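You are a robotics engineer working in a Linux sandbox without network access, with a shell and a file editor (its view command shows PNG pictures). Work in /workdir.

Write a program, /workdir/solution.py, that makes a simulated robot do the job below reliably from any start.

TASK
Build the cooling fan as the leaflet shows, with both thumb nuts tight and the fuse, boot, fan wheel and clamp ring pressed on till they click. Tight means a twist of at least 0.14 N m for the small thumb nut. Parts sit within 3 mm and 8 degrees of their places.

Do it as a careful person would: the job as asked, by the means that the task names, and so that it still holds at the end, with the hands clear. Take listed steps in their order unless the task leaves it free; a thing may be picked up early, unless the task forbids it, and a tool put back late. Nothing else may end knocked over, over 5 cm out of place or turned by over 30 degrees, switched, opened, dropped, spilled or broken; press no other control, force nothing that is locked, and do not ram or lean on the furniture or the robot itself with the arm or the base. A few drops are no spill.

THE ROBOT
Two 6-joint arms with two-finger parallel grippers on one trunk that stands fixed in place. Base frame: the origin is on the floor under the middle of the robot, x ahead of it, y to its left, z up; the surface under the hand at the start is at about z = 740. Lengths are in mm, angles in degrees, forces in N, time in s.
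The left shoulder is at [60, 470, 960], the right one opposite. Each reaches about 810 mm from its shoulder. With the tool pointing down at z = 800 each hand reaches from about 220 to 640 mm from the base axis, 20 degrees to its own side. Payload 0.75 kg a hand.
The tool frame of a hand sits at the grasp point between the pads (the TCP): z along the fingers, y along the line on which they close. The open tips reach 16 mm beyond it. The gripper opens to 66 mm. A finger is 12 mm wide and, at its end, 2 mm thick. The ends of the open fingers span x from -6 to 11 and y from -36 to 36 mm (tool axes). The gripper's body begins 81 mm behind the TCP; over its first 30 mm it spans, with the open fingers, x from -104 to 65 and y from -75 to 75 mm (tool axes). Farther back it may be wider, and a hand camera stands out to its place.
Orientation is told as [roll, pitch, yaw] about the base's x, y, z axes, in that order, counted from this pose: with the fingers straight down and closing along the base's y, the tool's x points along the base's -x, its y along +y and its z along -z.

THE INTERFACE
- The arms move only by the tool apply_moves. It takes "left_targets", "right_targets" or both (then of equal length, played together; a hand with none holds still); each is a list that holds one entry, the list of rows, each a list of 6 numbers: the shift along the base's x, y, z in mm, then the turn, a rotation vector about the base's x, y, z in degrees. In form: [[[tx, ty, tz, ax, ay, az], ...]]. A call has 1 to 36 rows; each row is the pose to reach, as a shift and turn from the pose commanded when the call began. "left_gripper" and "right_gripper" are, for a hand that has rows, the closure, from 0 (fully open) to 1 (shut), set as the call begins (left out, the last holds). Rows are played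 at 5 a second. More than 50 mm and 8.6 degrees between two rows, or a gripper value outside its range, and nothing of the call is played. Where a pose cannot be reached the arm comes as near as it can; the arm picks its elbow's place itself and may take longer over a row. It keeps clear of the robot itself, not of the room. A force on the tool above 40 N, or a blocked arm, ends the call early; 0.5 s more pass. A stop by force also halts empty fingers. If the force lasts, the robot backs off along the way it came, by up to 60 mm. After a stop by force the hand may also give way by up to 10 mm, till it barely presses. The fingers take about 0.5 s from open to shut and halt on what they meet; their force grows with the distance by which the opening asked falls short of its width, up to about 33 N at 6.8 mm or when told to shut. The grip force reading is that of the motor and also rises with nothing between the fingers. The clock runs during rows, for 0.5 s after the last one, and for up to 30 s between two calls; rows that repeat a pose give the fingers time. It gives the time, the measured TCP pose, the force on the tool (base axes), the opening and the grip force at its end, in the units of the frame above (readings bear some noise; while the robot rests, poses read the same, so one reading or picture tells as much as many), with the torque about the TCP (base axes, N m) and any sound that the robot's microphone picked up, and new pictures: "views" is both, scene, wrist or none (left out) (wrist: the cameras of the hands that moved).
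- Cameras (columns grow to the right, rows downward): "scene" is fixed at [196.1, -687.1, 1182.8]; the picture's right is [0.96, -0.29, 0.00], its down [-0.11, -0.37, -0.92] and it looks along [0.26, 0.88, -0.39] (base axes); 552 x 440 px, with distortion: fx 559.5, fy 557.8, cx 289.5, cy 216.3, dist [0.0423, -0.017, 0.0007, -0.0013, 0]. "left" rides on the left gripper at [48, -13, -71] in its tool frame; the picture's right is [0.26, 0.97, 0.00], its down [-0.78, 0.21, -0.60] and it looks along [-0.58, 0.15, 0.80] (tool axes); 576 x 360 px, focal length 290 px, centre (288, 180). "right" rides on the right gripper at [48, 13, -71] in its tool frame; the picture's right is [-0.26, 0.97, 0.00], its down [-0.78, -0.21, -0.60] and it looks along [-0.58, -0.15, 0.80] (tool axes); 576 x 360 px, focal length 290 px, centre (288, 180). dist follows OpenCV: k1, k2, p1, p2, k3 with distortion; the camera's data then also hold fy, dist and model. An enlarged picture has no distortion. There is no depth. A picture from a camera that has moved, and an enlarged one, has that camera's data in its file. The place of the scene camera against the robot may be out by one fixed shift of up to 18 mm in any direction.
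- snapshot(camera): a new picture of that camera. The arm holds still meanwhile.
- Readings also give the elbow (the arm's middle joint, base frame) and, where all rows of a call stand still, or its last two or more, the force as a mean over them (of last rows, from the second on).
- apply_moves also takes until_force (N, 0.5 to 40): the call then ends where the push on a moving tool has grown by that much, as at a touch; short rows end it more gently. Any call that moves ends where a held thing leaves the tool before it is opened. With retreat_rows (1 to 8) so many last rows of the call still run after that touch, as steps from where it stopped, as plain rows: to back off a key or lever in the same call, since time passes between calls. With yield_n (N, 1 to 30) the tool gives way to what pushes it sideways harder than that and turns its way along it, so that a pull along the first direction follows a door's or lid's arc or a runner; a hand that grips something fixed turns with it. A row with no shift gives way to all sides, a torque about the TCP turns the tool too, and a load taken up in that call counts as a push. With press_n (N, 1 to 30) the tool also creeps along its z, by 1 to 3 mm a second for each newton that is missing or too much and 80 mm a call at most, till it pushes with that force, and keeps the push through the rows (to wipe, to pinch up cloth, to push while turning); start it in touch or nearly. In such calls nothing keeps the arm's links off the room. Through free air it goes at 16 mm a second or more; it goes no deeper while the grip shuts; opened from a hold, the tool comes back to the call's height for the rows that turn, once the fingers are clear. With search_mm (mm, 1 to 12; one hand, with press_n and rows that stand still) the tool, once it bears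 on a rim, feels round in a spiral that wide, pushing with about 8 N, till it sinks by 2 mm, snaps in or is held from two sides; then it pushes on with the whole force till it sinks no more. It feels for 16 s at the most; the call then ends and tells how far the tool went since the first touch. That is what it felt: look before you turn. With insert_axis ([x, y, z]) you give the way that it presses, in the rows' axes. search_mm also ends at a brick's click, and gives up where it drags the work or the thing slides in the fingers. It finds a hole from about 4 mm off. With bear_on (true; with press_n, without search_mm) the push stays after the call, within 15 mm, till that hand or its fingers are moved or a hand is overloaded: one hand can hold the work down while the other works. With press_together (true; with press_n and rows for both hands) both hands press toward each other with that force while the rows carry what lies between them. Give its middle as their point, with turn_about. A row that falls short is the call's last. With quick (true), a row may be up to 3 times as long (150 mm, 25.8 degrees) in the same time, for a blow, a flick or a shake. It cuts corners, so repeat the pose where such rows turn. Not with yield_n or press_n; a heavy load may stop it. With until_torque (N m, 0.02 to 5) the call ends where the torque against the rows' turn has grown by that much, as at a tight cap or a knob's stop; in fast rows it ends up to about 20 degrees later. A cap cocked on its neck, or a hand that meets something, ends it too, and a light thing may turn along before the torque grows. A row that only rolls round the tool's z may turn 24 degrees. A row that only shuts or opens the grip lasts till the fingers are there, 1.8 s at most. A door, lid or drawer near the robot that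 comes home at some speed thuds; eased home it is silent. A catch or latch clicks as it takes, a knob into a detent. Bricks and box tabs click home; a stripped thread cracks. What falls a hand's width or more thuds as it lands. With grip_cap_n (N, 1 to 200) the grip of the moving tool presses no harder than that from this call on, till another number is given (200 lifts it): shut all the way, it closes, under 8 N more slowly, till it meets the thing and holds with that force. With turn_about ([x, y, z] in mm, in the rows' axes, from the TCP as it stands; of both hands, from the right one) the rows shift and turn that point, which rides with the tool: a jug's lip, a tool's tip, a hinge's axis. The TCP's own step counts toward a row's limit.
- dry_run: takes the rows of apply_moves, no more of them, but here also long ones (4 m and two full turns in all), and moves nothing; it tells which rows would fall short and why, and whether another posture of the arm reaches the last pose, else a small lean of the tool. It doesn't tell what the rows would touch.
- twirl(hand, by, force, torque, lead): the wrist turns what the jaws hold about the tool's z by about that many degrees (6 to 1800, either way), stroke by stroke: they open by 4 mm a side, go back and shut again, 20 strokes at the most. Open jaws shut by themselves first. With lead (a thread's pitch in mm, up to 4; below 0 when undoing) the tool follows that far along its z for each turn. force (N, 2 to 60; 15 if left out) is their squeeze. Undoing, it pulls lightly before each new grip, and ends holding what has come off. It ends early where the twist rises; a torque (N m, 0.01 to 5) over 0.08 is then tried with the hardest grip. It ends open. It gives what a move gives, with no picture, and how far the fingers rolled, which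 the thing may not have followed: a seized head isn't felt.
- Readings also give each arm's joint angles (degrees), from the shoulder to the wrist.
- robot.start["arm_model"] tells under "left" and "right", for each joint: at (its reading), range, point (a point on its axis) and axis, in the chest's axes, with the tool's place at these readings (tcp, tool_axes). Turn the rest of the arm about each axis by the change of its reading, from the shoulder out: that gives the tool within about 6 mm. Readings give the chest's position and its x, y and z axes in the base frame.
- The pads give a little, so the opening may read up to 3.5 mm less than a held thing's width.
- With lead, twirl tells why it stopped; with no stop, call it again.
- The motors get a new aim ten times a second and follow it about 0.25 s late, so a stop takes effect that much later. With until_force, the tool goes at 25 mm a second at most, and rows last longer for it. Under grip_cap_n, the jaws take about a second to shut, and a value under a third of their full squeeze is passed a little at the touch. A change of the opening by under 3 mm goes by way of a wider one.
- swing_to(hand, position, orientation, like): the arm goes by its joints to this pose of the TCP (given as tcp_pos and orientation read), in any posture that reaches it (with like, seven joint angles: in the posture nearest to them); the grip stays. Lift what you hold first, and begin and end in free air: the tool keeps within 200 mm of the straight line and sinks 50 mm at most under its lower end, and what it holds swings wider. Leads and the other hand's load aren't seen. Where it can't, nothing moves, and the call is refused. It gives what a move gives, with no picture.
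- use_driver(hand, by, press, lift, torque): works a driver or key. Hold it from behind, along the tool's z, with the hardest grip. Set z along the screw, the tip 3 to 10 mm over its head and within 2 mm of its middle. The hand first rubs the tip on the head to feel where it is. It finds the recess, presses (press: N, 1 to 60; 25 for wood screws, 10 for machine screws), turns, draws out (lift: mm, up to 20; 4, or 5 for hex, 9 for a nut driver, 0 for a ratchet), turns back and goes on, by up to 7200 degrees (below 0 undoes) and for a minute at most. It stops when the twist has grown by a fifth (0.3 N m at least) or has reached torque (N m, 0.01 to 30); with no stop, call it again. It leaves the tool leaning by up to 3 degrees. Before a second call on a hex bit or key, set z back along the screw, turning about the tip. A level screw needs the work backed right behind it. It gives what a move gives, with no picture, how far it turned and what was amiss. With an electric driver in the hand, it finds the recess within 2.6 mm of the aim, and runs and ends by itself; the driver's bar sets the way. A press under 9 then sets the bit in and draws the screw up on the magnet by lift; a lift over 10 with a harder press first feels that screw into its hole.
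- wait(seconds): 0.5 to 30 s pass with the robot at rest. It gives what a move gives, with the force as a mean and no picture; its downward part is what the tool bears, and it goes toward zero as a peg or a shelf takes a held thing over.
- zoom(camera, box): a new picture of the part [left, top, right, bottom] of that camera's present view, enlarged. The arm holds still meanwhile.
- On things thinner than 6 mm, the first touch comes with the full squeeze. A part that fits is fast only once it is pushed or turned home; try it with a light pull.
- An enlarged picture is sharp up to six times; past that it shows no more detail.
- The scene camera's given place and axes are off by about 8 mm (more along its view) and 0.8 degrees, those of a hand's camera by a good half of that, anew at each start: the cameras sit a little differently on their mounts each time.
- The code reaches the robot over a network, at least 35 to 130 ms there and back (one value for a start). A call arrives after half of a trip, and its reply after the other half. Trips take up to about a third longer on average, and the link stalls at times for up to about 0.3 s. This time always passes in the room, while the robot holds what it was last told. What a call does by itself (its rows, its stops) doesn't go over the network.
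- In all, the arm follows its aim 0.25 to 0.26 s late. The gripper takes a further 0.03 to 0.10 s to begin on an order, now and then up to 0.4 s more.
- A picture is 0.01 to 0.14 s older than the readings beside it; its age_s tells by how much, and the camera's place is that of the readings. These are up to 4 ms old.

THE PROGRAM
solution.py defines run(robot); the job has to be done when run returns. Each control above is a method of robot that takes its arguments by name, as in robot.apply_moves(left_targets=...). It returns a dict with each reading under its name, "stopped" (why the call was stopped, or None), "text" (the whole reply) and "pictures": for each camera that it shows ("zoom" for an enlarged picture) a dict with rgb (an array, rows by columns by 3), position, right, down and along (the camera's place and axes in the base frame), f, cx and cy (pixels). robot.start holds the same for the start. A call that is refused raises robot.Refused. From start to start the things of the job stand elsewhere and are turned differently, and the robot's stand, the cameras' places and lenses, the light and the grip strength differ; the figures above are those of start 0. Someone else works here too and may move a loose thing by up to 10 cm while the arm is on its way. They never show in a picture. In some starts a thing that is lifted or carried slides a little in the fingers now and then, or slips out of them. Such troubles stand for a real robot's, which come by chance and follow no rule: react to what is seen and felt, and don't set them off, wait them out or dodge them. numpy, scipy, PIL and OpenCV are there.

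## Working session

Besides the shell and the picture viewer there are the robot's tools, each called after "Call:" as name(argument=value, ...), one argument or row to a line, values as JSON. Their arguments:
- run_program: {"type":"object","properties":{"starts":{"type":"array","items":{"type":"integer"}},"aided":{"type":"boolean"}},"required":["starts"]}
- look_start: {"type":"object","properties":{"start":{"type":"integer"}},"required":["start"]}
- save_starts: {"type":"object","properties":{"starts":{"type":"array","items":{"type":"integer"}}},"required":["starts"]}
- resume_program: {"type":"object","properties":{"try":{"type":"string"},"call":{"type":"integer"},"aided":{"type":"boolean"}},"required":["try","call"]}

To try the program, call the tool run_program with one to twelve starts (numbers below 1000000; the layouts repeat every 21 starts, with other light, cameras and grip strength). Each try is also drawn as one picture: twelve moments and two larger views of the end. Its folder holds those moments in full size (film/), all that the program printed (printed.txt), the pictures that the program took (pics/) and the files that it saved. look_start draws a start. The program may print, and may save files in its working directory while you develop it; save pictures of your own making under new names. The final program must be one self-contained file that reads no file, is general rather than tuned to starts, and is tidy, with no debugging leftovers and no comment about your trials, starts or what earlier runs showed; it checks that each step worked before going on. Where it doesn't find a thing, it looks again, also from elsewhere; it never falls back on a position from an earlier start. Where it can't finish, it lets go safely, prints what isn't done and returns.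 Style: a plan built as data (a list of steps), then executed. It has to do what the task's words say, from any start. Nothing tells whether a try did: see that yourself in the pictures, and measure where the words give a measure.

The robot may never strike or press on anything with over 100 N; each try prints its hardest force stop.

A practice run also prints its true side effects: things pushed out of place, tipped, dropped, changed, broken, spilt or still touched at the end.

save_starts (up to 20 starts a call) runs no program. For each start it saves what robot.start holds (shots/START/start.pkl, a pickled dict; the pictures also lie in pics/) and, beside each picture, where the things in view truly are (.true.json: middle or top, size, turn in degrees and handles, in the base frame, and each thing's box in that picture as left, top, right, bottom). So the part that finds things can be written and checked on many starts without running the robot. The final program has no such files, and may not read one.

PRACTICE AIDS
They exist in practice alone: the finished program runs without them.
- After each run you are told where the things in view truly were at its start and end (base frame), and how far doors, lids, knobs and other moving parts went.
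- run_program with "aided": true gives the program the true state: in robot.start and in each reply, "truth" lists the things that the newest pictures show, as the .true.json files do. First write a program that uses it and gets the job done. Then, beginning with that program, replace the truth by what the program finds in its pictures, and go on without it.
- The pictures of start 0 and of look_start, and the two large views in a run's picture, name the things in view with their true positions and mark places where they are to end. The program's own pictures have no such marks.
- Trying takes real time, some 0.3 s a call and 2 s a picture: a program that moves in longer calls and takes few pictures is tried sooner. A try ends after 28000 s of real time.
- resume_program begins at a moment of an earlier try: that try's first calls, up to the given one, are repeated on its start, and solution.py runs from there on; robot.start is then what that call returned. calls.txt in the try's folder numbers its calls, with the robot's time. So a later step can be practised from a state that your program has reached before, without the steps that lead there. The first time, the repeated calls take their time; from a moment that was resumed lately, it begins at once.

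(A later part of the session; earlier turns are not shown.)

```bash
cd /workdir; cat src/60_world.py src/75_take.py
```

```text
# ---------------------------------------------------------------------------
# What the robot knows of the bench
# ---------------------------------------------------------------------------

@dataclass(eq=False)
class Part:
    kind: Kind
    pose: np.ndarray
    information: np.ndarray = field(default_factory=lambda: sureness(4, 6))
    fitted: bool = False
    slot_seen: bool = False
    needs_new_hold: bool = False
    failed_grips: list = field(default_factory=list)
    tamps: int = 0
    turned: float = 0.0

    @property
    def shape(self):
        return self.kind.shape

    @property
    def middle(self):
        return apply(self.pose, self.shape.middle)

    @property
    def cloud(self):
        return apply(self.pose, self.shape.cloud)


def ball_gap(first, second):
    apart = np.linalg.norm(first[:, None, :3] - second[None, :, :3], axis=2)
    return (apart - first[:, None, 3] - second[None, :, 3]).min()


class World:
    def __init__(self, robot):
        self.robot = robot
        self.arms = left, right = Arm(robot, "left"), Arm(robot, "right")
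        left.other, right.other = right, left
        self.parts, self.last_seen = [], {}
        self.base = np.eye(4)
        self.place_kit(shift(550, 0, 752))
        self.place_base(self.base)

    def place_kit(self, pose):
        """Take the kit's frame to be at this pose of the robot's base frame."""
        self.robot_base = inv(pose)
        for arm in self.arms:
            arm.shoulder = self.robot_base @ arm.stand

    def place_base(self, pose):
        """Note where the fan's base, which is loose, stands on the board."""
        for part in self.parts:
            if part.fitted:
                part.pose = pose @ inv(self.base) @ part.pose
        self.base, self.fixture = pose, Shape(*[piece.slid(pose) for piece in BASE.pieces])
        self.bench = Shape(*BOARD.pieces, *self.fixture.pieces)

    def track_base(self, picture):
        """See in a wide picture whether the base has slid on the board."""
        level, solids = sureness((5, 5, 0.01), (0.002, 0.002, 3)), self.solids()
        slid = [pose for _, pose in slide(BASE, [self.base], picture, 20, 2, solids)]
        starts = [self.base, *[placed(self.base, picture.on_level(picture.project(pose[:3, 3]), 0)) for pose in slid]]
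        base = best_fit(refine(BASE, pose, [picture], level, 3, solids) for pose in starts)
        board = best_fit(refine(BOARD, np.eye(4), [picture], level, slop, [*solids, (BASE, base.pose)]) for slop in (1.5, 5, 10))
        pose = upright(inv(board.pose) @ base.pose, 0)
        doubt = np.sqrt(np.diag(np.linalg.inv(base.information) + np.linalg.inv(board.information)))
        if min(base.score, board.score) > 0.45 and (abs(difference(pose, self.base)) > 1.2 + 5 * doubt).any():
            self.place_base(pose)
            return True
        return False

    def pause(self, seconds=0.5):
        self.arms[0].call("wait", seconds=seconds)
        for arm in self.arms:
            if arm.part:
                arm.part.pose = arm.pose @ arm.held

    def resting(self, but=None):
        return [part for part in self.parts if part is not but and all(part is not arm.part for arm in self.arms)]

    def obstacles(self, but=None):
        return np.vstack([self.bench.cloud[self.bench.cloud[:, 2] > -1], *[part.cloud for part in self.resting(but)]])

    def solids(self, but=None):
        return [(part.shape, part.pose) for part in self.parts if part is not but]

    def screens(self, but=None):
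        return [(self.bench, np.eye(4)), *self.solids(but)]

    def holder(self, part):
        return next((arm for arm in self.arms if arm.part is part), None)

    def lose(self, part):
        self.parts.remove(part)
        self.last_seen[part.kind] = part.middle

    def floor(self, points):
        """The height of what is under some points: the table, the board, the base or what is built on it."""
        built = [part.shape.summit(apply(inv(part.pose), points)) + part.pose[2, 3] for part in self.parts if part.fitted]
        return np.max([ground(points), self.bench.summit(points), *built], 0)

    def grounded(self, part):
        """What the bench tells of a loose part's pose: as it would be propped up, and as it would lie flat if it can."""
        cloud, floor = part.cloud, self.floor(part.cloud)
        height = min(cloud[:, 2].min() - TABLE, self.bench.distance(cloud).min())
        fits = [Fit(shift(0, 0, -height) @ part.pose, information=sureness((99, 99, 1.5 if height < 7 else 99), 99))]
        if np.ptp(floor) < 1 and abs(cloud[:, 2].min() - floor[0]) < 7:
            fits.append(Fit(part.kind.laid_flat(part.pose, floor[0]), information=sureness((99, 99, 0.8), (0.1, 0.1, 99))))
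        return fits

    def look(self, *requests):
        """Take pictures, each asked for as (arm, points, margin), and see from the kit in them where the hands are.

        Without points the picture is a wide one. An arm that has come some way takes a wide one in any case.
        """
        self.pause()
        taken = []
        for arm, points, margin in requests:
            wide = [arm.snapshot()] if points is None or arm.way > 40 else []
            taken.append((arm, wide + ([] if points is None else [arm.zoom(points, margin)])))
        at_base = points is not None and norm(np.mean(points, 0)[:2] - self.base[:2, 3]) < 60
        for arm, pictures in taken[::-1]:
            error, doubt = arm.error, arm.doubt
            self.take_bearings(arm, pictures, at_base)
            if at_base and not arm.part and len(pictures) > 1 and self.track_base(pictures[0]):
                arm.error, arm.doubt = error, doubt
                self.take_bearings(arm, pictures, at_base)
                arm.other.forget(100)
        for arm, pictures in taken:
            pictures[-1].screens = arm.screens(pictures[-1].camera)
            if arm.part:
                arm.part.pose = arm.pose @ arm.held
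        return [pictures[-1] for _, pictures in taken]

    def take_bearings(self, arm, pictures, at_base=False):
        """See where a hand is from the board and the base, or from the base alone for work on it."""
        before, pose, screens = arm.pose, np.eye(4), self.solids()
        for picture in pictures:
            picture.camera, picture.screens = before @ arm.mount, arm.screens(before @ arm.mount)
        to_kit, to_hand = carried(-before[:3, 3]), carried(before[:3, 3])
        doubt = to_kit @ (arm.pose_doubt() + np.linalg.inv(sureness(0.2, 0.05))) @ to_kit.T
        landmarks = [shape for shape in (self.bench, self.fixture)[:1 + at_base]
                     if trace(shape, pose, pictures[0], screens).spans.sum() > 350]
        if not landmarks:
            return None

        def roughly(starts):
            return best_fit(refine(self.bench, start, pictures[:1], np.linalg.inv(6 * doubt), 5, screens, pose) for start in starts)

        if pictures[0].focal < 1.1 * arm.lens.focal:
            fit, spread = roughly([pose]), np.sqrt(np.trace(doubt[:3, :3]))
            if spread > 4 or fit.score < CLEARLY_SEEN:
                guesses = [turn(0, 0, yaw) for yaw in ((-4, -2, 0, 2, 4) if spread > 20 else (0,))]
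                fit = roughly([fit.pose, *[start for shape in (self.bench, self.fixture)
                                           for _, start in slide(shape, guesses, pictures[0], 3 * spread + 3, 2.5, screens)[:2]]])
            pose = fit.pose
        fit = refine(landmarks[-1], pose, pictures, np.linalg.inv(doubt), 1.0, screens, np.eye(4))
        if fit.score < 0.35:
            return None
        arm.learn(inv(fit.pose) @ before, to_hand @ np.linalg.inv(fit.information) @ to_hand.T + np.linalg.inv(sureness(0.1, 0.06)))
        for picture in pictures:
            picture.camera = inv(fit.pose) @ picture.camera
            picture.screens = arm.screens(picture.camera)
        return fit


def gap(shape, pose, cloud):
    """How far a solid is from the ground and from some points."""
    own = apply(pose, shape.cloud)
    local = apply(inv(pose), cloud)
    near = local[np.linalg.norm(local - shape.middle, axis=1) < shape.radius + 20]
    return (own[:, 2] - ground(own, 1.0)).min(), min(shape.distance(near).min(initial=20.0), LEAFLET.distance(own).min() + 8)


# ---------------------------------------------------------------------------
# Going through free air
# ---------------------------------------------------------------------------

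PLATFORM_EDGE = np.array([180.0, 0.0, 820.0])


def home(arm):
    return np.array([-8 * arm.side, -25, 118, 0, 70, 0], float)


def joint_path(corners, stride):
    """Joint angles along the way through some corners, starting and ending slowly."""
    corners = np.array(corners)
    marks = np.r_[0, np.cumsum(np.linalg.norm(np.diff(corners, axis=0) * (9, 7, 6, 3.5, 5, 3.5), axis=1) + 1e-6)]
    share = np.linspace(0, 1, int(1.4 * marks[-1] / stride) + 4)[1:]
    eased = share - 0.7 * np.sin(2 * np.pi * share) / (2 * np.pi)
    return np.array([np.interp(eased * marks[-1], marks, angles) for angles in corners.T]).T


def raised(arm, joints, height):
    pose = arm.pose_at(joints)
    return np.clip(arm.joints_for(shift(0, 0, max(height - pose[2, 3], 0)) @ pose), JOINT_LOW, JOINT_HIGH)


def trunk_gap(arm, joints):
    """How far the hand is from the robot's own platform."""
    beyond = np.maximum(apply(arm.stand @ forward(joints), HAND_BALLS[:, :3]) - PLATFORM_EDGE, 0)
    return (np.hypot(beyond[:, 0], beyond[:, 2]) - HAND_BALLS[:, 3]).min()


def room_at(arm, joints, width, cloud):
    pose = arm.pose_at(joints)
    load = gap(arm.part.shape, pose @ arm.held, cloud) if arm.part else ()
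    return min(*gap(arm.shape(width), pose, cloud), *load, trunk_gap(arm, joints) + 12)


def clashes(arm, path):
    others = arm.other.balls()
    least = min(25, ball_gap(arm.balls(), others) - 2)
    return any(ball_gap(arm.balls(joints), others) < least for joints in path)


def route(world, arm, goal, width):
    """The corners of a way to some joint angles that is clear of the bench, and whether the other arm is in it."""
    cloud, start, ways = world.obstacles()[::3], arm.joints, []
    ends = [(arm.pose_at(joints)[:3, 3], room_at(arm, joints, width, cloud)) for joints in (start, goal)]
    for height, back in ((-99, 0), (90, 0), (135, 0), (175, 0), (135, 0.4), (220, 0), (200, 0.6), (260, 1.0)):
        up, down = raised(arm, start, height), raised(arm, goal, height)
        between = [joints + back * (home(arm) - joints) * (0, 1, 1, 0, 0.5, 0) for joints in np.linspace(up, down, 6)[[1, 4]]]
        corners, short = [start, up, *between, down, goal], 0
        path = joint_path(corners, 26)
        for joints in path:
            wanted = min(18, *[room - 2 + 0.3 * norm(arm.pose_at(joints)[:2, 3] - end[:2]) for end, room in ends])
            short = max(short, wanted - room_at(arm, joints, width, cloud))
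            if short > 10:
                break
        else:
            clash = clashes(arm, path)
            ways.append((short + 0.5 * clash, corners, clash))
            if ways[-1][0] == 0:
                break
    if not ways:
        raise Trouble(f"the {arm.name} arm has no free way")
    return min(ways, key=lambda way: way[0])[1:]


def travel(world, arm, goal, width=None, insist=True):
    """Go to some joint angles. If the other arm is in the way it is sent home, or else nothing moves."""
    if joint_margin(goal) < -3:
        raise Trouble(f"the {arm.name} arm can't reach that far")
    corners, clash = route(world, arm, goal, max(arm.width, width or 0))
    if clash:
        if not insist:
            return False
        if not travel(world, arm.other, home(arm.other), insist=False):
            raise Trouble("the arms are in each other's way")
    arm.follow(joint_path(corners, 45 if arm.part else 105), width, quick=not arm.part)
    return True



# ---------------------------------------------------------------------------
# Taking a part and putting it down
# ---------------------------------------------------------------------------

def read_slot(part, pose, picture, screens):
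    """Look for the slot on the ends of a fuse or boot. Gives how the part's frame has to be turned to suit what is seen."""
    x, y = (grid.ravel() for grid in np.meshgrid(*[np.linspace(-3.8, 3.8, 31)] * 2))
    other_end, correction = shift(2 * part.shape.middle[2] * UP) @ turn(0, 180, 0), np.eye(4)
    for end in (np.eye(4), other_end):
        points = apply(pose @ end, np.c_[x, y, x * 0 - 0.2])
        if part.slot_seen or angle_between((pose @ end)[:3, 2], points[0] - picture.eye) > 62 or not picture.shows(points, screens).all():
            continue
        light = picture.colours(points).max(1) + 4
        dark = np.clip(0.85 - light / np.median(light), 0, 0.3)
        if dark[np.hypot(x, y) < 3].mean() > 0.03:
            part.slot_seen = True
            across, along = np.diag(np.cov([x, y], aweights=dark))
            return end @ turn(0, 0, 90 * (across > along))
        correction = end @ other_end
    return correction


def inspect(world, arm, part, reach):
    """Look closely at a loose part and note how it lies. Gives whether it is there."""
    pictures = world.look((arm, part.cloud, reach))

    def fitted(guess):
        known = Fit(guess.pose, information=loosened(guess.information, 1.5, 2))
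        fits = [refit(world, part, pictures, reach, fused(known, rest)) for rest in world.grounded(guess)]
        return fits[-1] if fits[-1].score > fits[0].score - 0.07 else fits[0]

    fit = fitted(part)
    if fit.score < CLEARLY_SEEN:
        fresh = fit_near(world, part.kind, np.r_[part.middle[:2], np.median(world.floor(part.cloud))], pictures, part)
        fresh = fitted(Part(part.kind, fresh.pose)) if fresh.score else fresh
        if fresh.score > fit.score + 0.08:
            fit, part.slot_seen = fresh, False
    if fit.score > 0.36:
        part.pose, part.information = fit.pose, fit.information
        if part.kind.slotted:
            part.pose = part.pose @ read_slot(part, part.pose, pictures[0], world.screens(part))
    return fit.score > 0.36


def keep_in_sight(world, arm, part, reach):
    if not inspect(world, arm, part, reach):
        world.lose(part)
        raise Trouble(f"the {part.kind.name} isn't where it was", 0.7)


def measure_load(world, arm, viewers):
    """See how the part sits in the hand, in which it may have slid or swung. Gives whether it was seen."""
    part, pads = arm.part, arm.pose @ PADS
    cloud = apply(arm.pose @ arm.held, part.shape.cloud)
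    pictures = world.look(*[(viewer, np.vstack([cloud, cloud - 15 * UP]), 7) for viewer in viewers])
    information = sureness((1.2, 0.5 * len(viewers), 1), (1.5, 4, 1.5), arm.pose)
    fit = refit(world, part, pictures, 4, Fit(part.pose, information=information))
    if fit.score < CLEARLY_SEEN:
        swung = [pads @ turn(0, angle, 0) @ inv(pads) @ part.pose for angle in range(-90, 91, 5)]
        turns = [pose for picture in pictures for _, pose in slide(part.shape, swung, picture, 10, 0.9, world.screens(part))[:3]]
        starts = [shift(pads[:3, 3] - (pose @ inv(part.pose) @ pads)[:3, 3]) @ pose for pose in turns]
        moved = best_fit(refit(world, part, pictures, 10, Fit(start, information=information / 6)) for start in starts)
        fit = moved if moved.score > fit.score + 0.04 else fit
    if fit.score > 0.36:
        part.pose, arm.held = fit.pose, inv(arm.pose) @ fit.pose
    return fit.score > 0.36


def show_foot(world, arm):
    """Hold the foot of a fuse or boot up to the other hand's camera, to see how its slot runs."""
    viewer, part, options = arm.other, arm.part, []
    ways = np.array([turn(0, tilt, 0) @ turn(0, 0, spin) @ inv(arm.held) for tilt in (55, 70, 85) for spin in range(0, 360, 20)])
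    for ahead, aside, azimuth in itertools.product((340, 420), (-90, 0, 90), range(10, 140, 20)):
        focus = apply(world.robot_base, (ahead, aside, 980))
        post, tools = aimed(viewer, focus, azimuth * arm.side, 0, 215), shift(focus) @ turn(0, 0, azimuth * arm.side) @ ways
        margins = np.minimum(joint_margin(arm.joints_for(tools)), min(joint_margin(viewer.joints_for(post)), 18))
        options += [(margin + tilt_of(tool @ arm.held) / 10 - norm(arm.joints_for(tool) - arm.joints) / 40, tool, post)
                    for margin, tool in zip(margins, tools) if margin > 2]
    for _, tool, post in sorted(options, key=lambda option: -option[0]):
        foot = apply(tool @ arm.held, 7 * spokes(1, 1))
        if (viewer.view_from(post, FULL_WIDTH).shows(foot, [(arm.shape(), tool)]).all()
                and ball_gap(arm.balls(arm.joints_for(tool)), viewer.balls(viewer.joints_for(post))) > 35):
            travel(world, arm, arm.joints_for(tool))
            travel(world, viewer, viewer.joints_for(post), FULL_WIDTH, insist=False)
            world.pause()
            picture = viewer.zoom(part.cloud, 12)
            fit = refit(world, part, [picture], 12, Fit(part.pose, information=sureness(4, 3)))
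            if fit.score > 0.3:
                arm.held = arm.held @ read_slot(part, fit.pose, picture, ())
            travel(world, viewer, home(viewer), insist=False)
            break
    part.needs_new_hold = not part.slot_seen


def reach_down(arm, tool):
    """Bring the open fingers around a part, ending early where they touch the bench."""
    arm.glide(backed(tool, 3.5), 5)
    free = arm.force[2]
    for _ in range(4):
        if arm.settle(tool @ PADS, PADS, 0.9, 1, np.array([1, 1, 0.8, 0.25, 0.25, 0.2])) < 0.9:
            break
        if arm.force[2] > min(free, 5) + 7:
            tool = shift(0, 0, (arm.pose @ PADS - tool @ PADS)[2, 3] + 0.5) @ tool
            arm.edge_toward(tool @ PADS, PADS, np.array([1, 1, 1, 0.25, 0.25, 0.2]))
            break


def grasp(world, part, move):
    arm, pinch, planned = move.arm, move.hold.pinch, move.start @ move.hold.pose

    def start():
        return part.kind.twin(part.pose, move.start)

    def look(reach):
        keep_in_sight(world, arm, part, reach)
        change = norm(difference(start() @ move.hold.pose, planned) * (1, 1, 1, 0.7, 0.7, 0.7))
        if change > 14 or change > 2.5 and np.isinf(table_cost(arm, part.kind, move.hold, start(), world.obstacles(part))[0]):
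            raise Trouble(f"the {part.kind.name} lies otherwise than it seemed", 0.4)

    travel(world, arm, arm.joints_for(backed(planned, HOVER)), FULL_WIDTH)
    for other in world.resting(part):
        if not other.fitted and gap(arm.shape(move.opening), planned, other.cloud)[1] < 9:
            inspect(world, arm, other, 8)
    look(14)
    arm.glide(backed(start() @ move.hold.pose, 18), width=move.opening)
    look(5)
    part.failed_grips.append(planned)
    reach_down(arm, start() @ move.hold.pose)
    arm.grip(0, grip_cap_n=6)
    arm.grip(0, grip_cap_n=200)
    if not -2.5 < arm.width - pinch.width < 0.4:
        arm.grip(move.opening)
        arm.glide(backed(arm.pose, HOVER))
        part.information = sureness(4, 6)
        keep_in_sight(world, arm, part, 20)
        raise Trouble(f"the fingers missed the {part.kind.name}")
    part.failed_grips.clear()
    held = inv(arm.pose) @ start()
    arm.part, arm.pinch, arm.held = part, pinch, shift(0, -apply(held, pinch.point)[1], 0) @ held
    part.needs_new_hold = False


def pick(world, part, move):
    arm = move.arm
    grasp(world, part, move)
    others = world.obstacles()
    beneath = others[cKDTree(part.cloud[:, :2]).query(others[:, :2], distance_upper_bound=4)[0] < 4]
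    arm.glide(shift(0, 0, max(32, beneath[:, 2].max(initial=0) + 20 - part.cloud[:, 2].min())) @ arm.pose, 10)
    measure_load(world, arm, [arm])
    if part.kind.slotted and not part.slot_seen:
        show_foot(world, arm)


def wiggle(arm, push):
    """Shove the held part to and fro on its studs while bearing down on it."""
    forces = [(3 * x, 3 * y, -push) for x, y in ((1, 0), (-1, 0), (0, 1), (0, -1), (0, 0)) for _ in range(2)]
    arm.follow([arm.joints] * len(forces), touching=True, strain=np.array([arm.strain(arm.held, force) for force in forces]))


def lower(arm, goal, stride, force, threaded=False, astray=np.inf):
    """Lower the held part to a pose, in steps that keep it in line. Gives how far above it the part was stopped."""
    push = 0.0
    while True:
        miss = (goal - arm.pose @ arm.held)[:3, 3]
        if -miss[2] < 0.5 or push > force or ((threaded or push > 3) and norm(miss[:2]) > astray):
            return -miss[2]
        step = min(2.5 if push else stride, -miss[2])
        if threaded and push > 3:
            wiggle(arm, push)
        else:
            aim = shift(*np.clip(miss[:2], -0.7, 0.7) * (push > 3), -miss[2] - step) @ goal
            arm.edge_toward(aim, arm.held, np.array([1, 1, 0.6, 0.3, 0.3, 0.3]), threaded or push > 0, max(push - 1, 0))
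        sunk = (goal - arm.pose @ arm.held)[2, 3] - miss[2]
        push = 1.3 * push + 1.5 if sunk < 0.3 * step else max(0.6 * push - 1.5, 0)


def release(world, arm):
    arm.part.pose, arm.part = arm.pose @ arm.held, None
    opening = arm.width + 7
    for _ in range(3):
        with contextlib.suppress(Stopped):
            arm.follow([arm.joints], touching=True)
            arm.grip(opening)
            break
    arm.glide(backed(arm.pose, HOVER), 12)


def put_down(world, arm, end):
    part, tool = arm.part, end @ inv(arm.held)
    travel(world, arm, arm.joints_for(shift(0, 0, 28) @ tool))
    measure_load(world, arm, [arm])
    if norm(rotvec(part.kind.twin(end, part.pose) @ inv(part.pose))) < 15:
        tool = part.kind.twin(end, part.pose) @ inv(arm.held)
    lowest = np.vstack([apply(tool @ arm.held, part.shape.cloud), apply(tool, arm.shape().cloud)])
    end = shift(0, 0, (ground(lowest) - lowest[:, 2]).max()) @ tool @ arm.held
    arm.glide(shift(0, 0, 3) @ end @ inv(arm.held), 6)
    lower(arm, shift(0, 0, -3) @ end, 2, 2)
    release(world, arm)
    part.pose, part.information = placed(end, np.r_[part.pose[:2, 3], end[2, 3]]), sureness(2, 3)
    keep_in_sight(world, arm, part, 18)


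def put_away(world, arm):
    """Put the held part down on a free spot, however it sits in the hand."""
    tools = np.array([shift(spot + UP * arm.part.shape.radius) @ leaning(heading(spot - arm.shoulder[:3, 3]), lean)
                      for spot in free_spots(world, arm.part) for lean in (0, 15, 30)])
    put_down(world, arm, tools[posture_cost(arm, tools).argmin()] @ arm.held)


def make_room(world, part, step):
    """Move a loose part that keeps the fingers from another one."""
    tree = cKDTree(part.cloud)
    gaps = {other: tree.query(other.cloud)[0].min() for other in world.resting(part) if not other.fitted}
    for other in sorted((other for other in gaps if gaps[other] < 45), key=gaps.get):
        move = plan_move(world, other, None)
        if move:
            pick(world, other, move)
            put_down(world, move.arm, move.end)
            return
    world.lose(part)
    raise Trouble(f"there is no way to take the {part.kind.name}", 3)
```

```bash
cd /workdir; cat src/80_skills.py src/85_nuts.py src/90_run.py; cat dev/why.py dev/plans.py
```

```text
# ---------------------------------------------------------------------------
# Setting a part on its seat, watched from the side by the other hand
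# ---------------------------------------------------------------------------

TOE = shift(8.5, 0.0, FINGERTIP[2])
ASTRAY = 4.5


def post_watcher(world, arm, tools, points):
    """Put the other hand where it sees some points from the side while this one works through the tool poses."""
    watcher, focus = arm.other, points.mean(0)
    busy = np.vstack([arm.balls(joints) for joints in arm.joints_for(tools)])
    screens = [(arm.shape(), tools[0]), (BASE, world.base), *[(part.shape, part.pose) for part in world.parts if part.fitted]]
    own_view = heading(focus - (tools[0] @ arm.mount)[:3, 3])

    def cost(tool):
        view, awkward = watcher.view_from(tool, FULL_WIDTH), posture_cost(watcher, tool)
        if np.isinf(awkward) or ball_gap(watcher.balls(watcher.joints_for(tool)), busy) < 45 or tool[2, 3] < 110:
            return np.inf
        in_line = np.cos(np.radians(heading(focus - view.eye) - own_view))
        return awkward / 3 + 8 * in_line ** 2 + norm(focus - view.eye) / 60 + 8 * (1 - view.shows(points, screens).mean())

    posts = [facing(watcher, focus, swerve, slope, distance) for swerve in range(-75, 76, 15)
             for slope in (18, 28) for distance in (230, 280, 340, 400)]
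    costs, present = [cost(post) for post in posts], cost(watcher.pose)
    for index in np.argsort(costs)[:4]:
        if costs[index] + 1.2 >= present or travel(world, watcher, watcher.joints_for(posts[index]), FULL_WIDTH, insist=False):
            break


class Seating:
    """A held part on its way down to its seat."""

    def __init__(self, world, step, move):
        self.world, self.step, self.move, self.arm, self.part = world, step, move, move.arm, move.arm.part

    def above(self, height):
        return shift(0, 0, height) @ self.part.kind.twin(self.world.base @ self.step.seat, self.arm.pose @ self.arm.held)

    @property
    def miss(self):
        return difference(self.arm.pose @ self.arm.held, self.above(0))

    def measure(self):
        """Look at the part from both sides. Gives whether it still sits in the hand as the move was planned for."""
        arm, planned = self.arm, inv(self.move.hold.pose)
        self.part.needs_new_hold = not measure_load(self.world, arm, [arm, arm.other])
        change = difference(self.part.kind.twin(arm.held, planned), planned)
        return not self.part.needs_new_hold and norm(change * (1, 1, 1, 0.6, 0.6, 0.6)) < 7

    def make_sure(self):
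        if not self.measure():
            raise Trouble(f"the {self.part.kind.name} has slid in the fingers", 0.5)

    def arrive(self):
        world, arm, rise = self.world, self.arm, self.step.gates[0]
        tools = [shift(0, 0, height) @ self.move.end @ inv(arm.held) for height in (rise + 5, rise + 24, 0)]
        travel(world, arm, arm.joints_for(tools[1]))
        post_watcher(world, arm, tools, apply(tools[0] @ arm.held, self.part.shape.cloud[::8]))
        self.make_sure()
        lower(arm, self.above(rise + 8), 8, 2)

    def line_up(self, gate, threaded):
        lower(self.arm, self.above(gate + 5), 9, self.step.force, threaded, ASTRAY)
        lower(self.arm, self.above(gate + 2.5), 2.5, 2, threaded, ASTRAY)
        for _ in range(4):
            if norm(self.miss * SIDEWAYS * (1, 1, 0, 1, 1, 1)) < 0.7 or self.miss[2] < gate - 1:
                break
            self.arm.edge_toward(self.above(self.miss[2] - 0.5), self.arm.held, SIDEWAYS, threaded)

    def is_on(self):
        return self.miss[2] < self.step.gates[0] - 3 and norm(self.miss[:2]) < 3.3 and norm(self.miss[3:]) < 12

    def start_on(self):
        """Ease the part onto the tip of its studs, shaft or tab. Gives whether it went."""
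        gate, force = self.step.gates[0], self.step.force
        self.line_up(gate, False)
        lower(self.arm, self.above(gate - 4), 2.5, min(force, 10), False, 1.2)
        if self.miss[2] < gate - 2.5:
            lower(self.arm, self.above(max(gate - 7, 0)), 2.5, force, True, ASTRAY)
            self.measure()
        return self.is_on()

    def slide_down(self):
        """Lower the part past the heights at which it may catch. Gives whether it is still on."""
        arm, force, end = self.arm, self.step.force, -0.5 if self.step.clicks else self.move.let_go + 1
        for gate in self.step.gates[1:]:
            for attempt in range(3):
                if self.miss[2] < gate - 2.5:
                    break
                if attempt:
                    arm.glide(self.above(gate + 5) @ inv(arm.held), 4, touching=True)
                    self.measure()
                if not self.is_on():
                    return False
                self.line_up(gate, True)
                lower(arm, self.above(gate - 4), 2.5, force, True, ASTRAY)
        if lower(arm, self.above(end), 9.0, force, True, ASTRAY) > 3:
            self.measure()
        return self.is_on()

    def descend(self):
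        arm = self.arm
        for _ in range(4):
            if not self.is_on():
                self.make_sure()
            if (self.is_on() or self.start_on()) and self.slide_down():
                release(self.world, arm)
                return
            arm.glide(shift(0, 0, self.step.gates[0] + 9 - self.miss[2]) @ arm.pose, 5)
            for each in self.world.arms:
                each.forget(100)
        self.part.needs_new_hold, self.part.slot_seen = True, False
        raise Trouble(f"the {self.part.kind.name} doesn't go on", 2)


def plan_tamp(world, part, drop):
    """The arm and the tool pose with which the fingertips can press a part down by some way."""
    height, opening = part.kind.crown
    cloud, crown = world.obstacles(part), shift(apply(part.pose, height * UP))
    tools = np.array([crown @ leaning(azimuth, lean) @ inv(TOE) for azimuth in range(-120, 121, 10) for lean in range(0, 66, 5)])
    options = sorted(((cost, arm, tool) for arm in world.arms for cost, tool in zip(posture_cost(arm, tools), tools)),
                     key=lambda option: option[0])
    for cost, arm, tool in options:
        if np.isfinite(cost + posture_cost(arm, backed(tool, HOVER))):
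            ways = [backed(tool, HOVER), backed(tool, 15), tool, shift(0, 0, -drop) @ tool]
            if min(*hand_gaps(arm, opening, ways, cloud), gap(arm.shape(opening), shift(0, 0, 3) @ tool, part.cloud)[1]) > 0.5:
                return arm, tool
    raise Trouble(f"the fingers don't reach the {part.kind.name}", 2)


def check_seat(world, part, step):
    """See where a part that is on its studs or shaft has come to rest. Gives how far it stands proud."""
    seat = part.kind.twin(world.base @ step.seat, part.pose)
    height = max(part.pose[2, 3] - seat[2, 3], 0) + 4
    for height in (height, step.gates[0]):
        part.pose = seat
        pictures = world.look(*[(arm, np.vstack([part.cloud, part.cloud + height * UP]), 8) for arm in world.arms])
        fit = fit_over(world, part, pictures, seat, height)
        if fit.score > SEEN:
            part.pose = part.kind.twin(fit.pose, seat)
            return (part.cloud - apply(seat, part.shape.cloud))[:, 2].max()
    world.lose(part)
    raise Trouble(f"the {part.kind.name} isn't on its seat")


def bed_down(world, part, step):
    """Check a part that has been let go over its seat, and press it down if it needs that. Gives whether it is home."""
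    def is_home():
        heard = any(arm.clicks for arm in world.arms) or part.tamps > 1
        return check_seat(world, part, step) < 2 + 0.3 * min(part.tamps, 3) and (heard or not step.clicks)

    if min(norm(arm.pose[:3, 3] - part.middle) for arm in world.arms) < 120 and is_home():
        return True
    drop = max(part.pose[2, 3] - step.seat[2, 3], 0)
    arm, tool = plan_tamp(world, part, min(drop, 10))
    travel(world, arm, arm.joints_for(backed(tool, HOVER)), part.kind.crown[1] + 20)
    post_watcher(world, arm, [backed(tool, HOVER), tool], part.cloud[::8])
    crown = apply(part.pose, part.kind.crown[0] * UP)
    if is_home():
        return True
    tool, arm.held = shift(apply(part.pose, part.kind.crown[0] * UP) - crown) @ tool, TOE
    part.tamps += 1
    arm.glide(backed(tool, 6), 6)
    arm.settle(shift(0, 0, 3.5) @ tool @ TOE, TOE, 0.8)
    arm.grip(part.kind.crown[1], grip_cap_n=6)
    lower(arm, shift(0, 0, -min(drop, 10) - 1.5) @ tool @ TOE, 2.5, min(step.force + 2 * part.tamps, 16))
    arm.glide(backed(arm.pose, 4), 4)
    arm.glide(backed(arm.pose, HOVER), 12, part.kind.crown[1] + 8)
    arm.grip(part.kind.crown[1] + 20, grip_cap_n=200)
    return False


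def is_threaded(world, part, step):
    miss = difference(part.pose, part.kind.twin(world.base @ step.seat, part.pose))
    return not world.holder(part) and norm(miss[:2]) < 4.5 and -4 < miss[2] < step.gates[0] - 1 and norm(miss[3:]) < 20


def fit_part(world, step):
    """Do the next thing that brings the part of a step onto its seat. Gives whether it is there."""
    parts = [part for part in world.parts if part.kind is step.kind and not part.fitted]
    for arm in world.arms:
        if arm.part and arm.part not in parts:
            put_away(world, arm)
    if not parts:
        search(world, step)
        return False
    part = min(parts, key=lambda part: (not world.holder(part), len(part.failed_grips) // 2, norm(part.middle - step.seat[:3, 3])))
    threaded, holder = is_threaded(world, part, step), world.holder(part)
    if threaded and part.tamps < 4:
        part.fitted = bed_down(world, part, step)
        return part.fitted
    move = plan_move(world, part, step)
    if not move:
        if holder:
            put_away(world, holder)
        else:
            make_room(world, part, step)
    elif threaded:
        part.tamps = 0
        grasp(world, part, move)
        Seating(world, step, move).descend()
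    elif not holder:
        pick(world, part, move)
    elif move.is_last:
        seating = Seating(world, step, move)
        seating.arrive()
        seating.descend()
    else:
        put_down(world, holder, move.end)
    return False

# ---------------------------------------------------------------------------
# Running a nut down: the hand swings about the stud, stroke by stroke
# ---------------------------------------------------------------------------

KNURL = NUT.pinches[0]
NUT_OPENING = KNURL.width + 7
STROKE_STEP = 7.5
SQUEEZE = 22
PITCH = 0.8
THREAD = 360 * 5 / PITCH


def plan_strokes(world, part, seat):
    """The arm and the tool poses, in the seated nut's frame, of the best clockwise stroke."""
    cloud, options = world.obstacles(part), []
    cloud = cloud[cloud[:, 2] > 40]
    for arm, lean in itertools.product(world.arms, range(0, 66, 5)):
        arc = np.array([shift(KNURL.point) @ leaning(azimuth, lean) @ inv(PADS) for azimuth in np.arange(360, 0, -STROKE_STEP)])
        joints = arm.joints_for(seat @ arc)
        free = (joint_margin(joints) > 6) & (abs(joints - np.roll(joints, 1, 0)).max(1) < 2 * STROKE_STEP)
        free[free] = [min(gap(arm.shape(NUT_OPENING), seat @ tool, cloud)) > 2 for tool in arc[free]]
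        for usable, run in itertools.groupby(np.tile(np.arange(len(arc)), 2), free.__getitem__):
            run = list(run)
            spare = max(len(run) - 25, 0)
            run = run[spare // 2:len(run) - (spare + 1) // 2]
            if usable and len(run) > 3:
                options.append((len(run) * (1 - lean / 160), arm, arc[run]))
    if not options:
        raise Trouble("there is no room to turn the nut")
    return max(options, key=lambda option: option[0])[1:]



def tighten(world, step):
    """Turn a nut till the fingers slip on it, at a squeeze that holds well over the twist that is asked for."""
    seat = world.base @ step.seat
    nut = min((part for part in world.parts if part.kind is NUT), key=lambda part: norm(part.middle - seat[:3, 3]))
    arm, arc = plan_strokes(world, nut, seat)
    sweep, twists = STROKE_STEP * (len(arc) - 1), []

    def tools():
        return placed(seat, nut.pose[:3, 3]) @ arc

    def look():
        pictures = world.look((arm, nut.cloud, 15))
        on_stud = placed(nut.pose, np.r_[(world.base @ step.seat)[:2, 3], nut.pose[2, 3]])
        fit = refit(world, nut, pictures, 3, Fit(upright(on_stud, on_stud[2, 3]), information=sureness((0.5, 0.5, 1), 0.3)))
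        if fit.score > 0.36:
            nut.pose = fit.pose

    travel(world, arm.other, home(arm.other))
    travel(world, arm, arm.joints_for(backed(tools()[0], 25)), NUT_OPENING)
    look()
    arm.glide(tools()[0], 8)
    while nut.turned < 2 * THREAD:
        arm.settle(tools()[0] @ PADS, PADS, 1.8, 2, np.array([1, 1, 0.7, 0.2, 0.2, 0.1]))
        joints = arm.joints_for(tools())
        arm.follow([arm.joints, arm.joints, *joint_path(joints, 110)], 0, True, quick=True, grip_cap_n=SQUEEZE)
        twists.append(arm.torque[2])
        gripped = abs(arm.width - KNURL.width + 1) < 2.5
        arm.follow([arm.joints, *joint_path(joints[::-1], 110)], NUT_OPENING, quick=True, grip_cap_n=200)
        if not gripped:
            raise Trouble("the fingers missed the thumb nut")
        nut.turned += sweep
        nut.pose = upright(nut.pose, max(nut.pose[2, 3] - PITCH * sweep / 360, seat[2, 3]))
        if len(twists) % 4 == 0:
            look()
        is_stiff = len(twists) > 6 and min(twists[-3:]) > np.percentile(twists, 30) + 0.07
        if nut.pose[2, 3] - seat[2, 3] < 1.3 and nut.turned > THREAD + (0 if is_stiff else 720):
            arm.glide(backed(arm.pose, HOVER))
            return True
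    raise Trouble("the thumb nut doesn't go down", np.inf)


# ---------------------------------------------------------------------------
# The plan, as the leaflet shows it
# ---------------------------------------------------------------------------

PLAN = [
    Step("put a grommet on the left stud", fit_part, GROMMET, shift(AXIS_X, STUD_Y, 18), (67,), 14, slides=8),
    Step("put a grommet on the right stud", fit_part, GROMMET, shift(AXIS_X, -STUD_Y, 18), (67,), 14, slides=8),
    Step("put the silver bracket on the studs", fit_part, SILVER, shift(AXIS_X, 0, 28), (57, 42), 8, slides=24),
    Step("put the stator on the studs", fit_part, STATOR, shift(AXIS_X, 0, 40), (45, 30), 6.5, slides=20),
    Step("set the rotor into the stator", fit_part, ROTOR, shift(AXIS_X, 0, 29.5), (17,), 6.5, slides=4),
    Step("put the collar on the shaft", fit_part, COLLAR, shift(AXIS_X, 0, 56.4), (55,), 8, slides=30),
    Step("put the gold bracket on", fit_part, GOLD, shift(AXIS_X, 0, 56), (46, 29, 14), 8, slides=4),
    Step("start a thumb nut on the left stud", fit_part, NUT, shift(AXIS_X, STUD_Y, 79), (6,), 6.5),
    Step("tighten the left thumb nut", tighten, NUT, shift(AXIS_X, STUD_Y, 74)),
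    Step("start a thumb nut on the right stud", fit_part, NUT, shift(AXIS_X, -STUD_Y, 79), (6,), 6.5),
    Step("tighten the right thumb nut", tighten, NUT, shift(AXIS_X, -STUD_Y, 74)),
    Step("press the fuse on the left tab", fit_part, FUSE, shift(26, 11, 64), (7,), 10, clicks=True),
    Step("press the boot on the right tab", fit_part, BOOT, shift(26, -11, 64), (7,), 10, clicks=True),
    Step("press the fan wheel on the shaft", fit_part, WHEEL, shift(AXIS_X, 0, 90), (22,), 10, clicks=True),
    Step("press the clamp ring on the wheel", fit_part, RING, shift(AXIS_X, 0, 122), (9,), 10, clicks=True),
]


def recover(world):
    """Come clear of the bench, and see whether the hands still hold what they did."""
    world.pause(1.0)
    for arm in world.arms:
        for attempt in range(8):
            if arm.part and arm.width < 1.2:
                world.lose(arm.part)
                arm.part = None
            if room_at(arm, arm.joints, arm.width, world.obstacles()) > 14:
                break
            with contextlib.suppress(Trouble):
                if not arm.part and attempt == 0:
                    arm.grip(arm.width + 6, grip_cap_n=200)
                arm.glide(shift(0, 0, 14) @ arm.pose if arm.part else backed(arm.pose, 14), 6)
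        if not arm.order_is_known:
            with contextlib.suppress(Trouble):
                arm.swing_to(raised(arm, arm.joints, arm.pose[2, 3] + 20))


def carry_out(world, step):
    """Work on a step till it is done; gives the last trouble if there has been too much of it."""
    patience, trouble = 12.0, Trouble("it takes too long")
    for arm in world.arms:
        arm.clicks = 0
    while patience > 0:
        patience -= 0.15
        try:
            if step.action(world, step):
                return None
        except Trouble as error:
            patience, trouble = patience - error.weight, error
            recover(world)
    return trouble


def get_ready(world, _):
    for arm in world.arms:
        arm.swing_to(home(arm))
    find_kit(world)
    for arm in world.arms:
        calibrate(world, arm)
    return True


def withdraw(world):
    """Put down what is held and take the hands clear."""
    for arm in world.arms:
        for _ in range(3):
            try:
                if arm.part:
                    put_away(world, arm)
                travel(world, arm, home(arm))
                break
            except Trouble:
                recover(world)


def run(robot):
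    world = World(robot)
    steps = [Step("find the fan's base", get_ready, None, np.eye(4)), *PLAN]
    for done, step in enumerate(steps):
        trouble = carry_out(world, step)
        if trouble:
            print(f"Giving up, as {trouble}. Not done:", "; ".join(step.task for step in steps[done:]))
            break
    else:
        print("The fan is built.")
    withdraw(world)
import sys
from lib import *
def prep(L,kind,nth=0):
    w=fakeworld(L)
    for st in [s for s in PLAN if s.gates]:
        p=[p for p in w.parts if p.kind is st.kind and not p.fitted][0]
        if st.kind is kind:
            if not nth: return w,p,st
            nth-=1
        p.pose=st.seat; p.fitted=True
def why(w,p,st,lim=-.25):
    k=p.kind; cloud=w.obstacles(p); print(k.name,p.middle.round(),'T%d'%tilt_of(p.pose),'axis az %d'%heading(p.pose[:3,2]),'near',[(o.kind.name,round(cKDTree(p.cloud).query(o.cloud)[0].min())) for o in w.resting(p) if cKDTree(p.cloud).query(o.cloud)[0].min()<25])
    level=turn(0,0,heading(p.pose[:3,2]))@turn(0,tilt_of(p.pose),0)
    for nm,place in (('start',k.twin(p.pose,level)),('seat',st.seat)):
        for a in w.arms:
            n=[0,0]; ok=[]
            for i,h in enumerate(holds_of(k)):
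                T=place@k.twins@h.pose; c=np.maximum(posture_cost(a,T),posture_cost(a,backed(T,HOVER)))
                for t in np.flatnonzero(np.isfinite(c)&(T[:,2,2]<lim)&(abs(T[:,2,1])<.75)):
                    n[0]+=1
                    if np.isinf(hold_cost(k,i,a.side)): continue
                    n[1]+=1; e=table_cost(a,k,h,place@k.twins[t],cloud) if nm=='start' else seat_cost(a,h,place@k.twins[t],st,cloud)
                    if np.isfinite(e[0]): ok.append((round(float(c[t]+e[0]),1),'p%d az%d l%d'%(k.pinches.index(h.pinch),heading(T[t][:3,2]),180.5-tilt_of(T[t]))))
            print('  ',nm,a.name,n,len(ok),sorted(ok)[:3])
if __name__=='__main__':
    for a in sys.argv[1:]:
        L,k,*n=a.split(','); print(L,end=' '); why(*prep(int(L),globals()[k],*map(int,n)))
import sys,time
from lib import *
STEPS=[s for s in PLAN if s.gates]
for L in map(int,sys.argv[1:]):
    w=fakeworld(L); out=[]
    for st in STEPS:
        p=[p for p in w.parts if p.kind is st.kind and not p.fitted][0]; t=time.time(); s=st.kind.name[:4]+':'
        try:
            for _ in range(4):
                m=plan_move(w,p,st)
                if not m: raise Trouble('')
                p.pose=m.end; s+='%s%d>%d'%(m.arm.name[0].upper(),180.5-tilt_of(m.start@m.hold.pose),180.5-tilt_of(m.end@m.hold.pose))
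                if m.is_last: s+='v%d'%m.let_go if m.let_go else ''; break
        except Trouble: s+='NOWAY'
        p.pose=st.seat; p.fitted=True; out.append(s+('(%ds)'%(time.time()-t) if time.time()-t>4 else ''))
    print(L,*out,flush=True)
```

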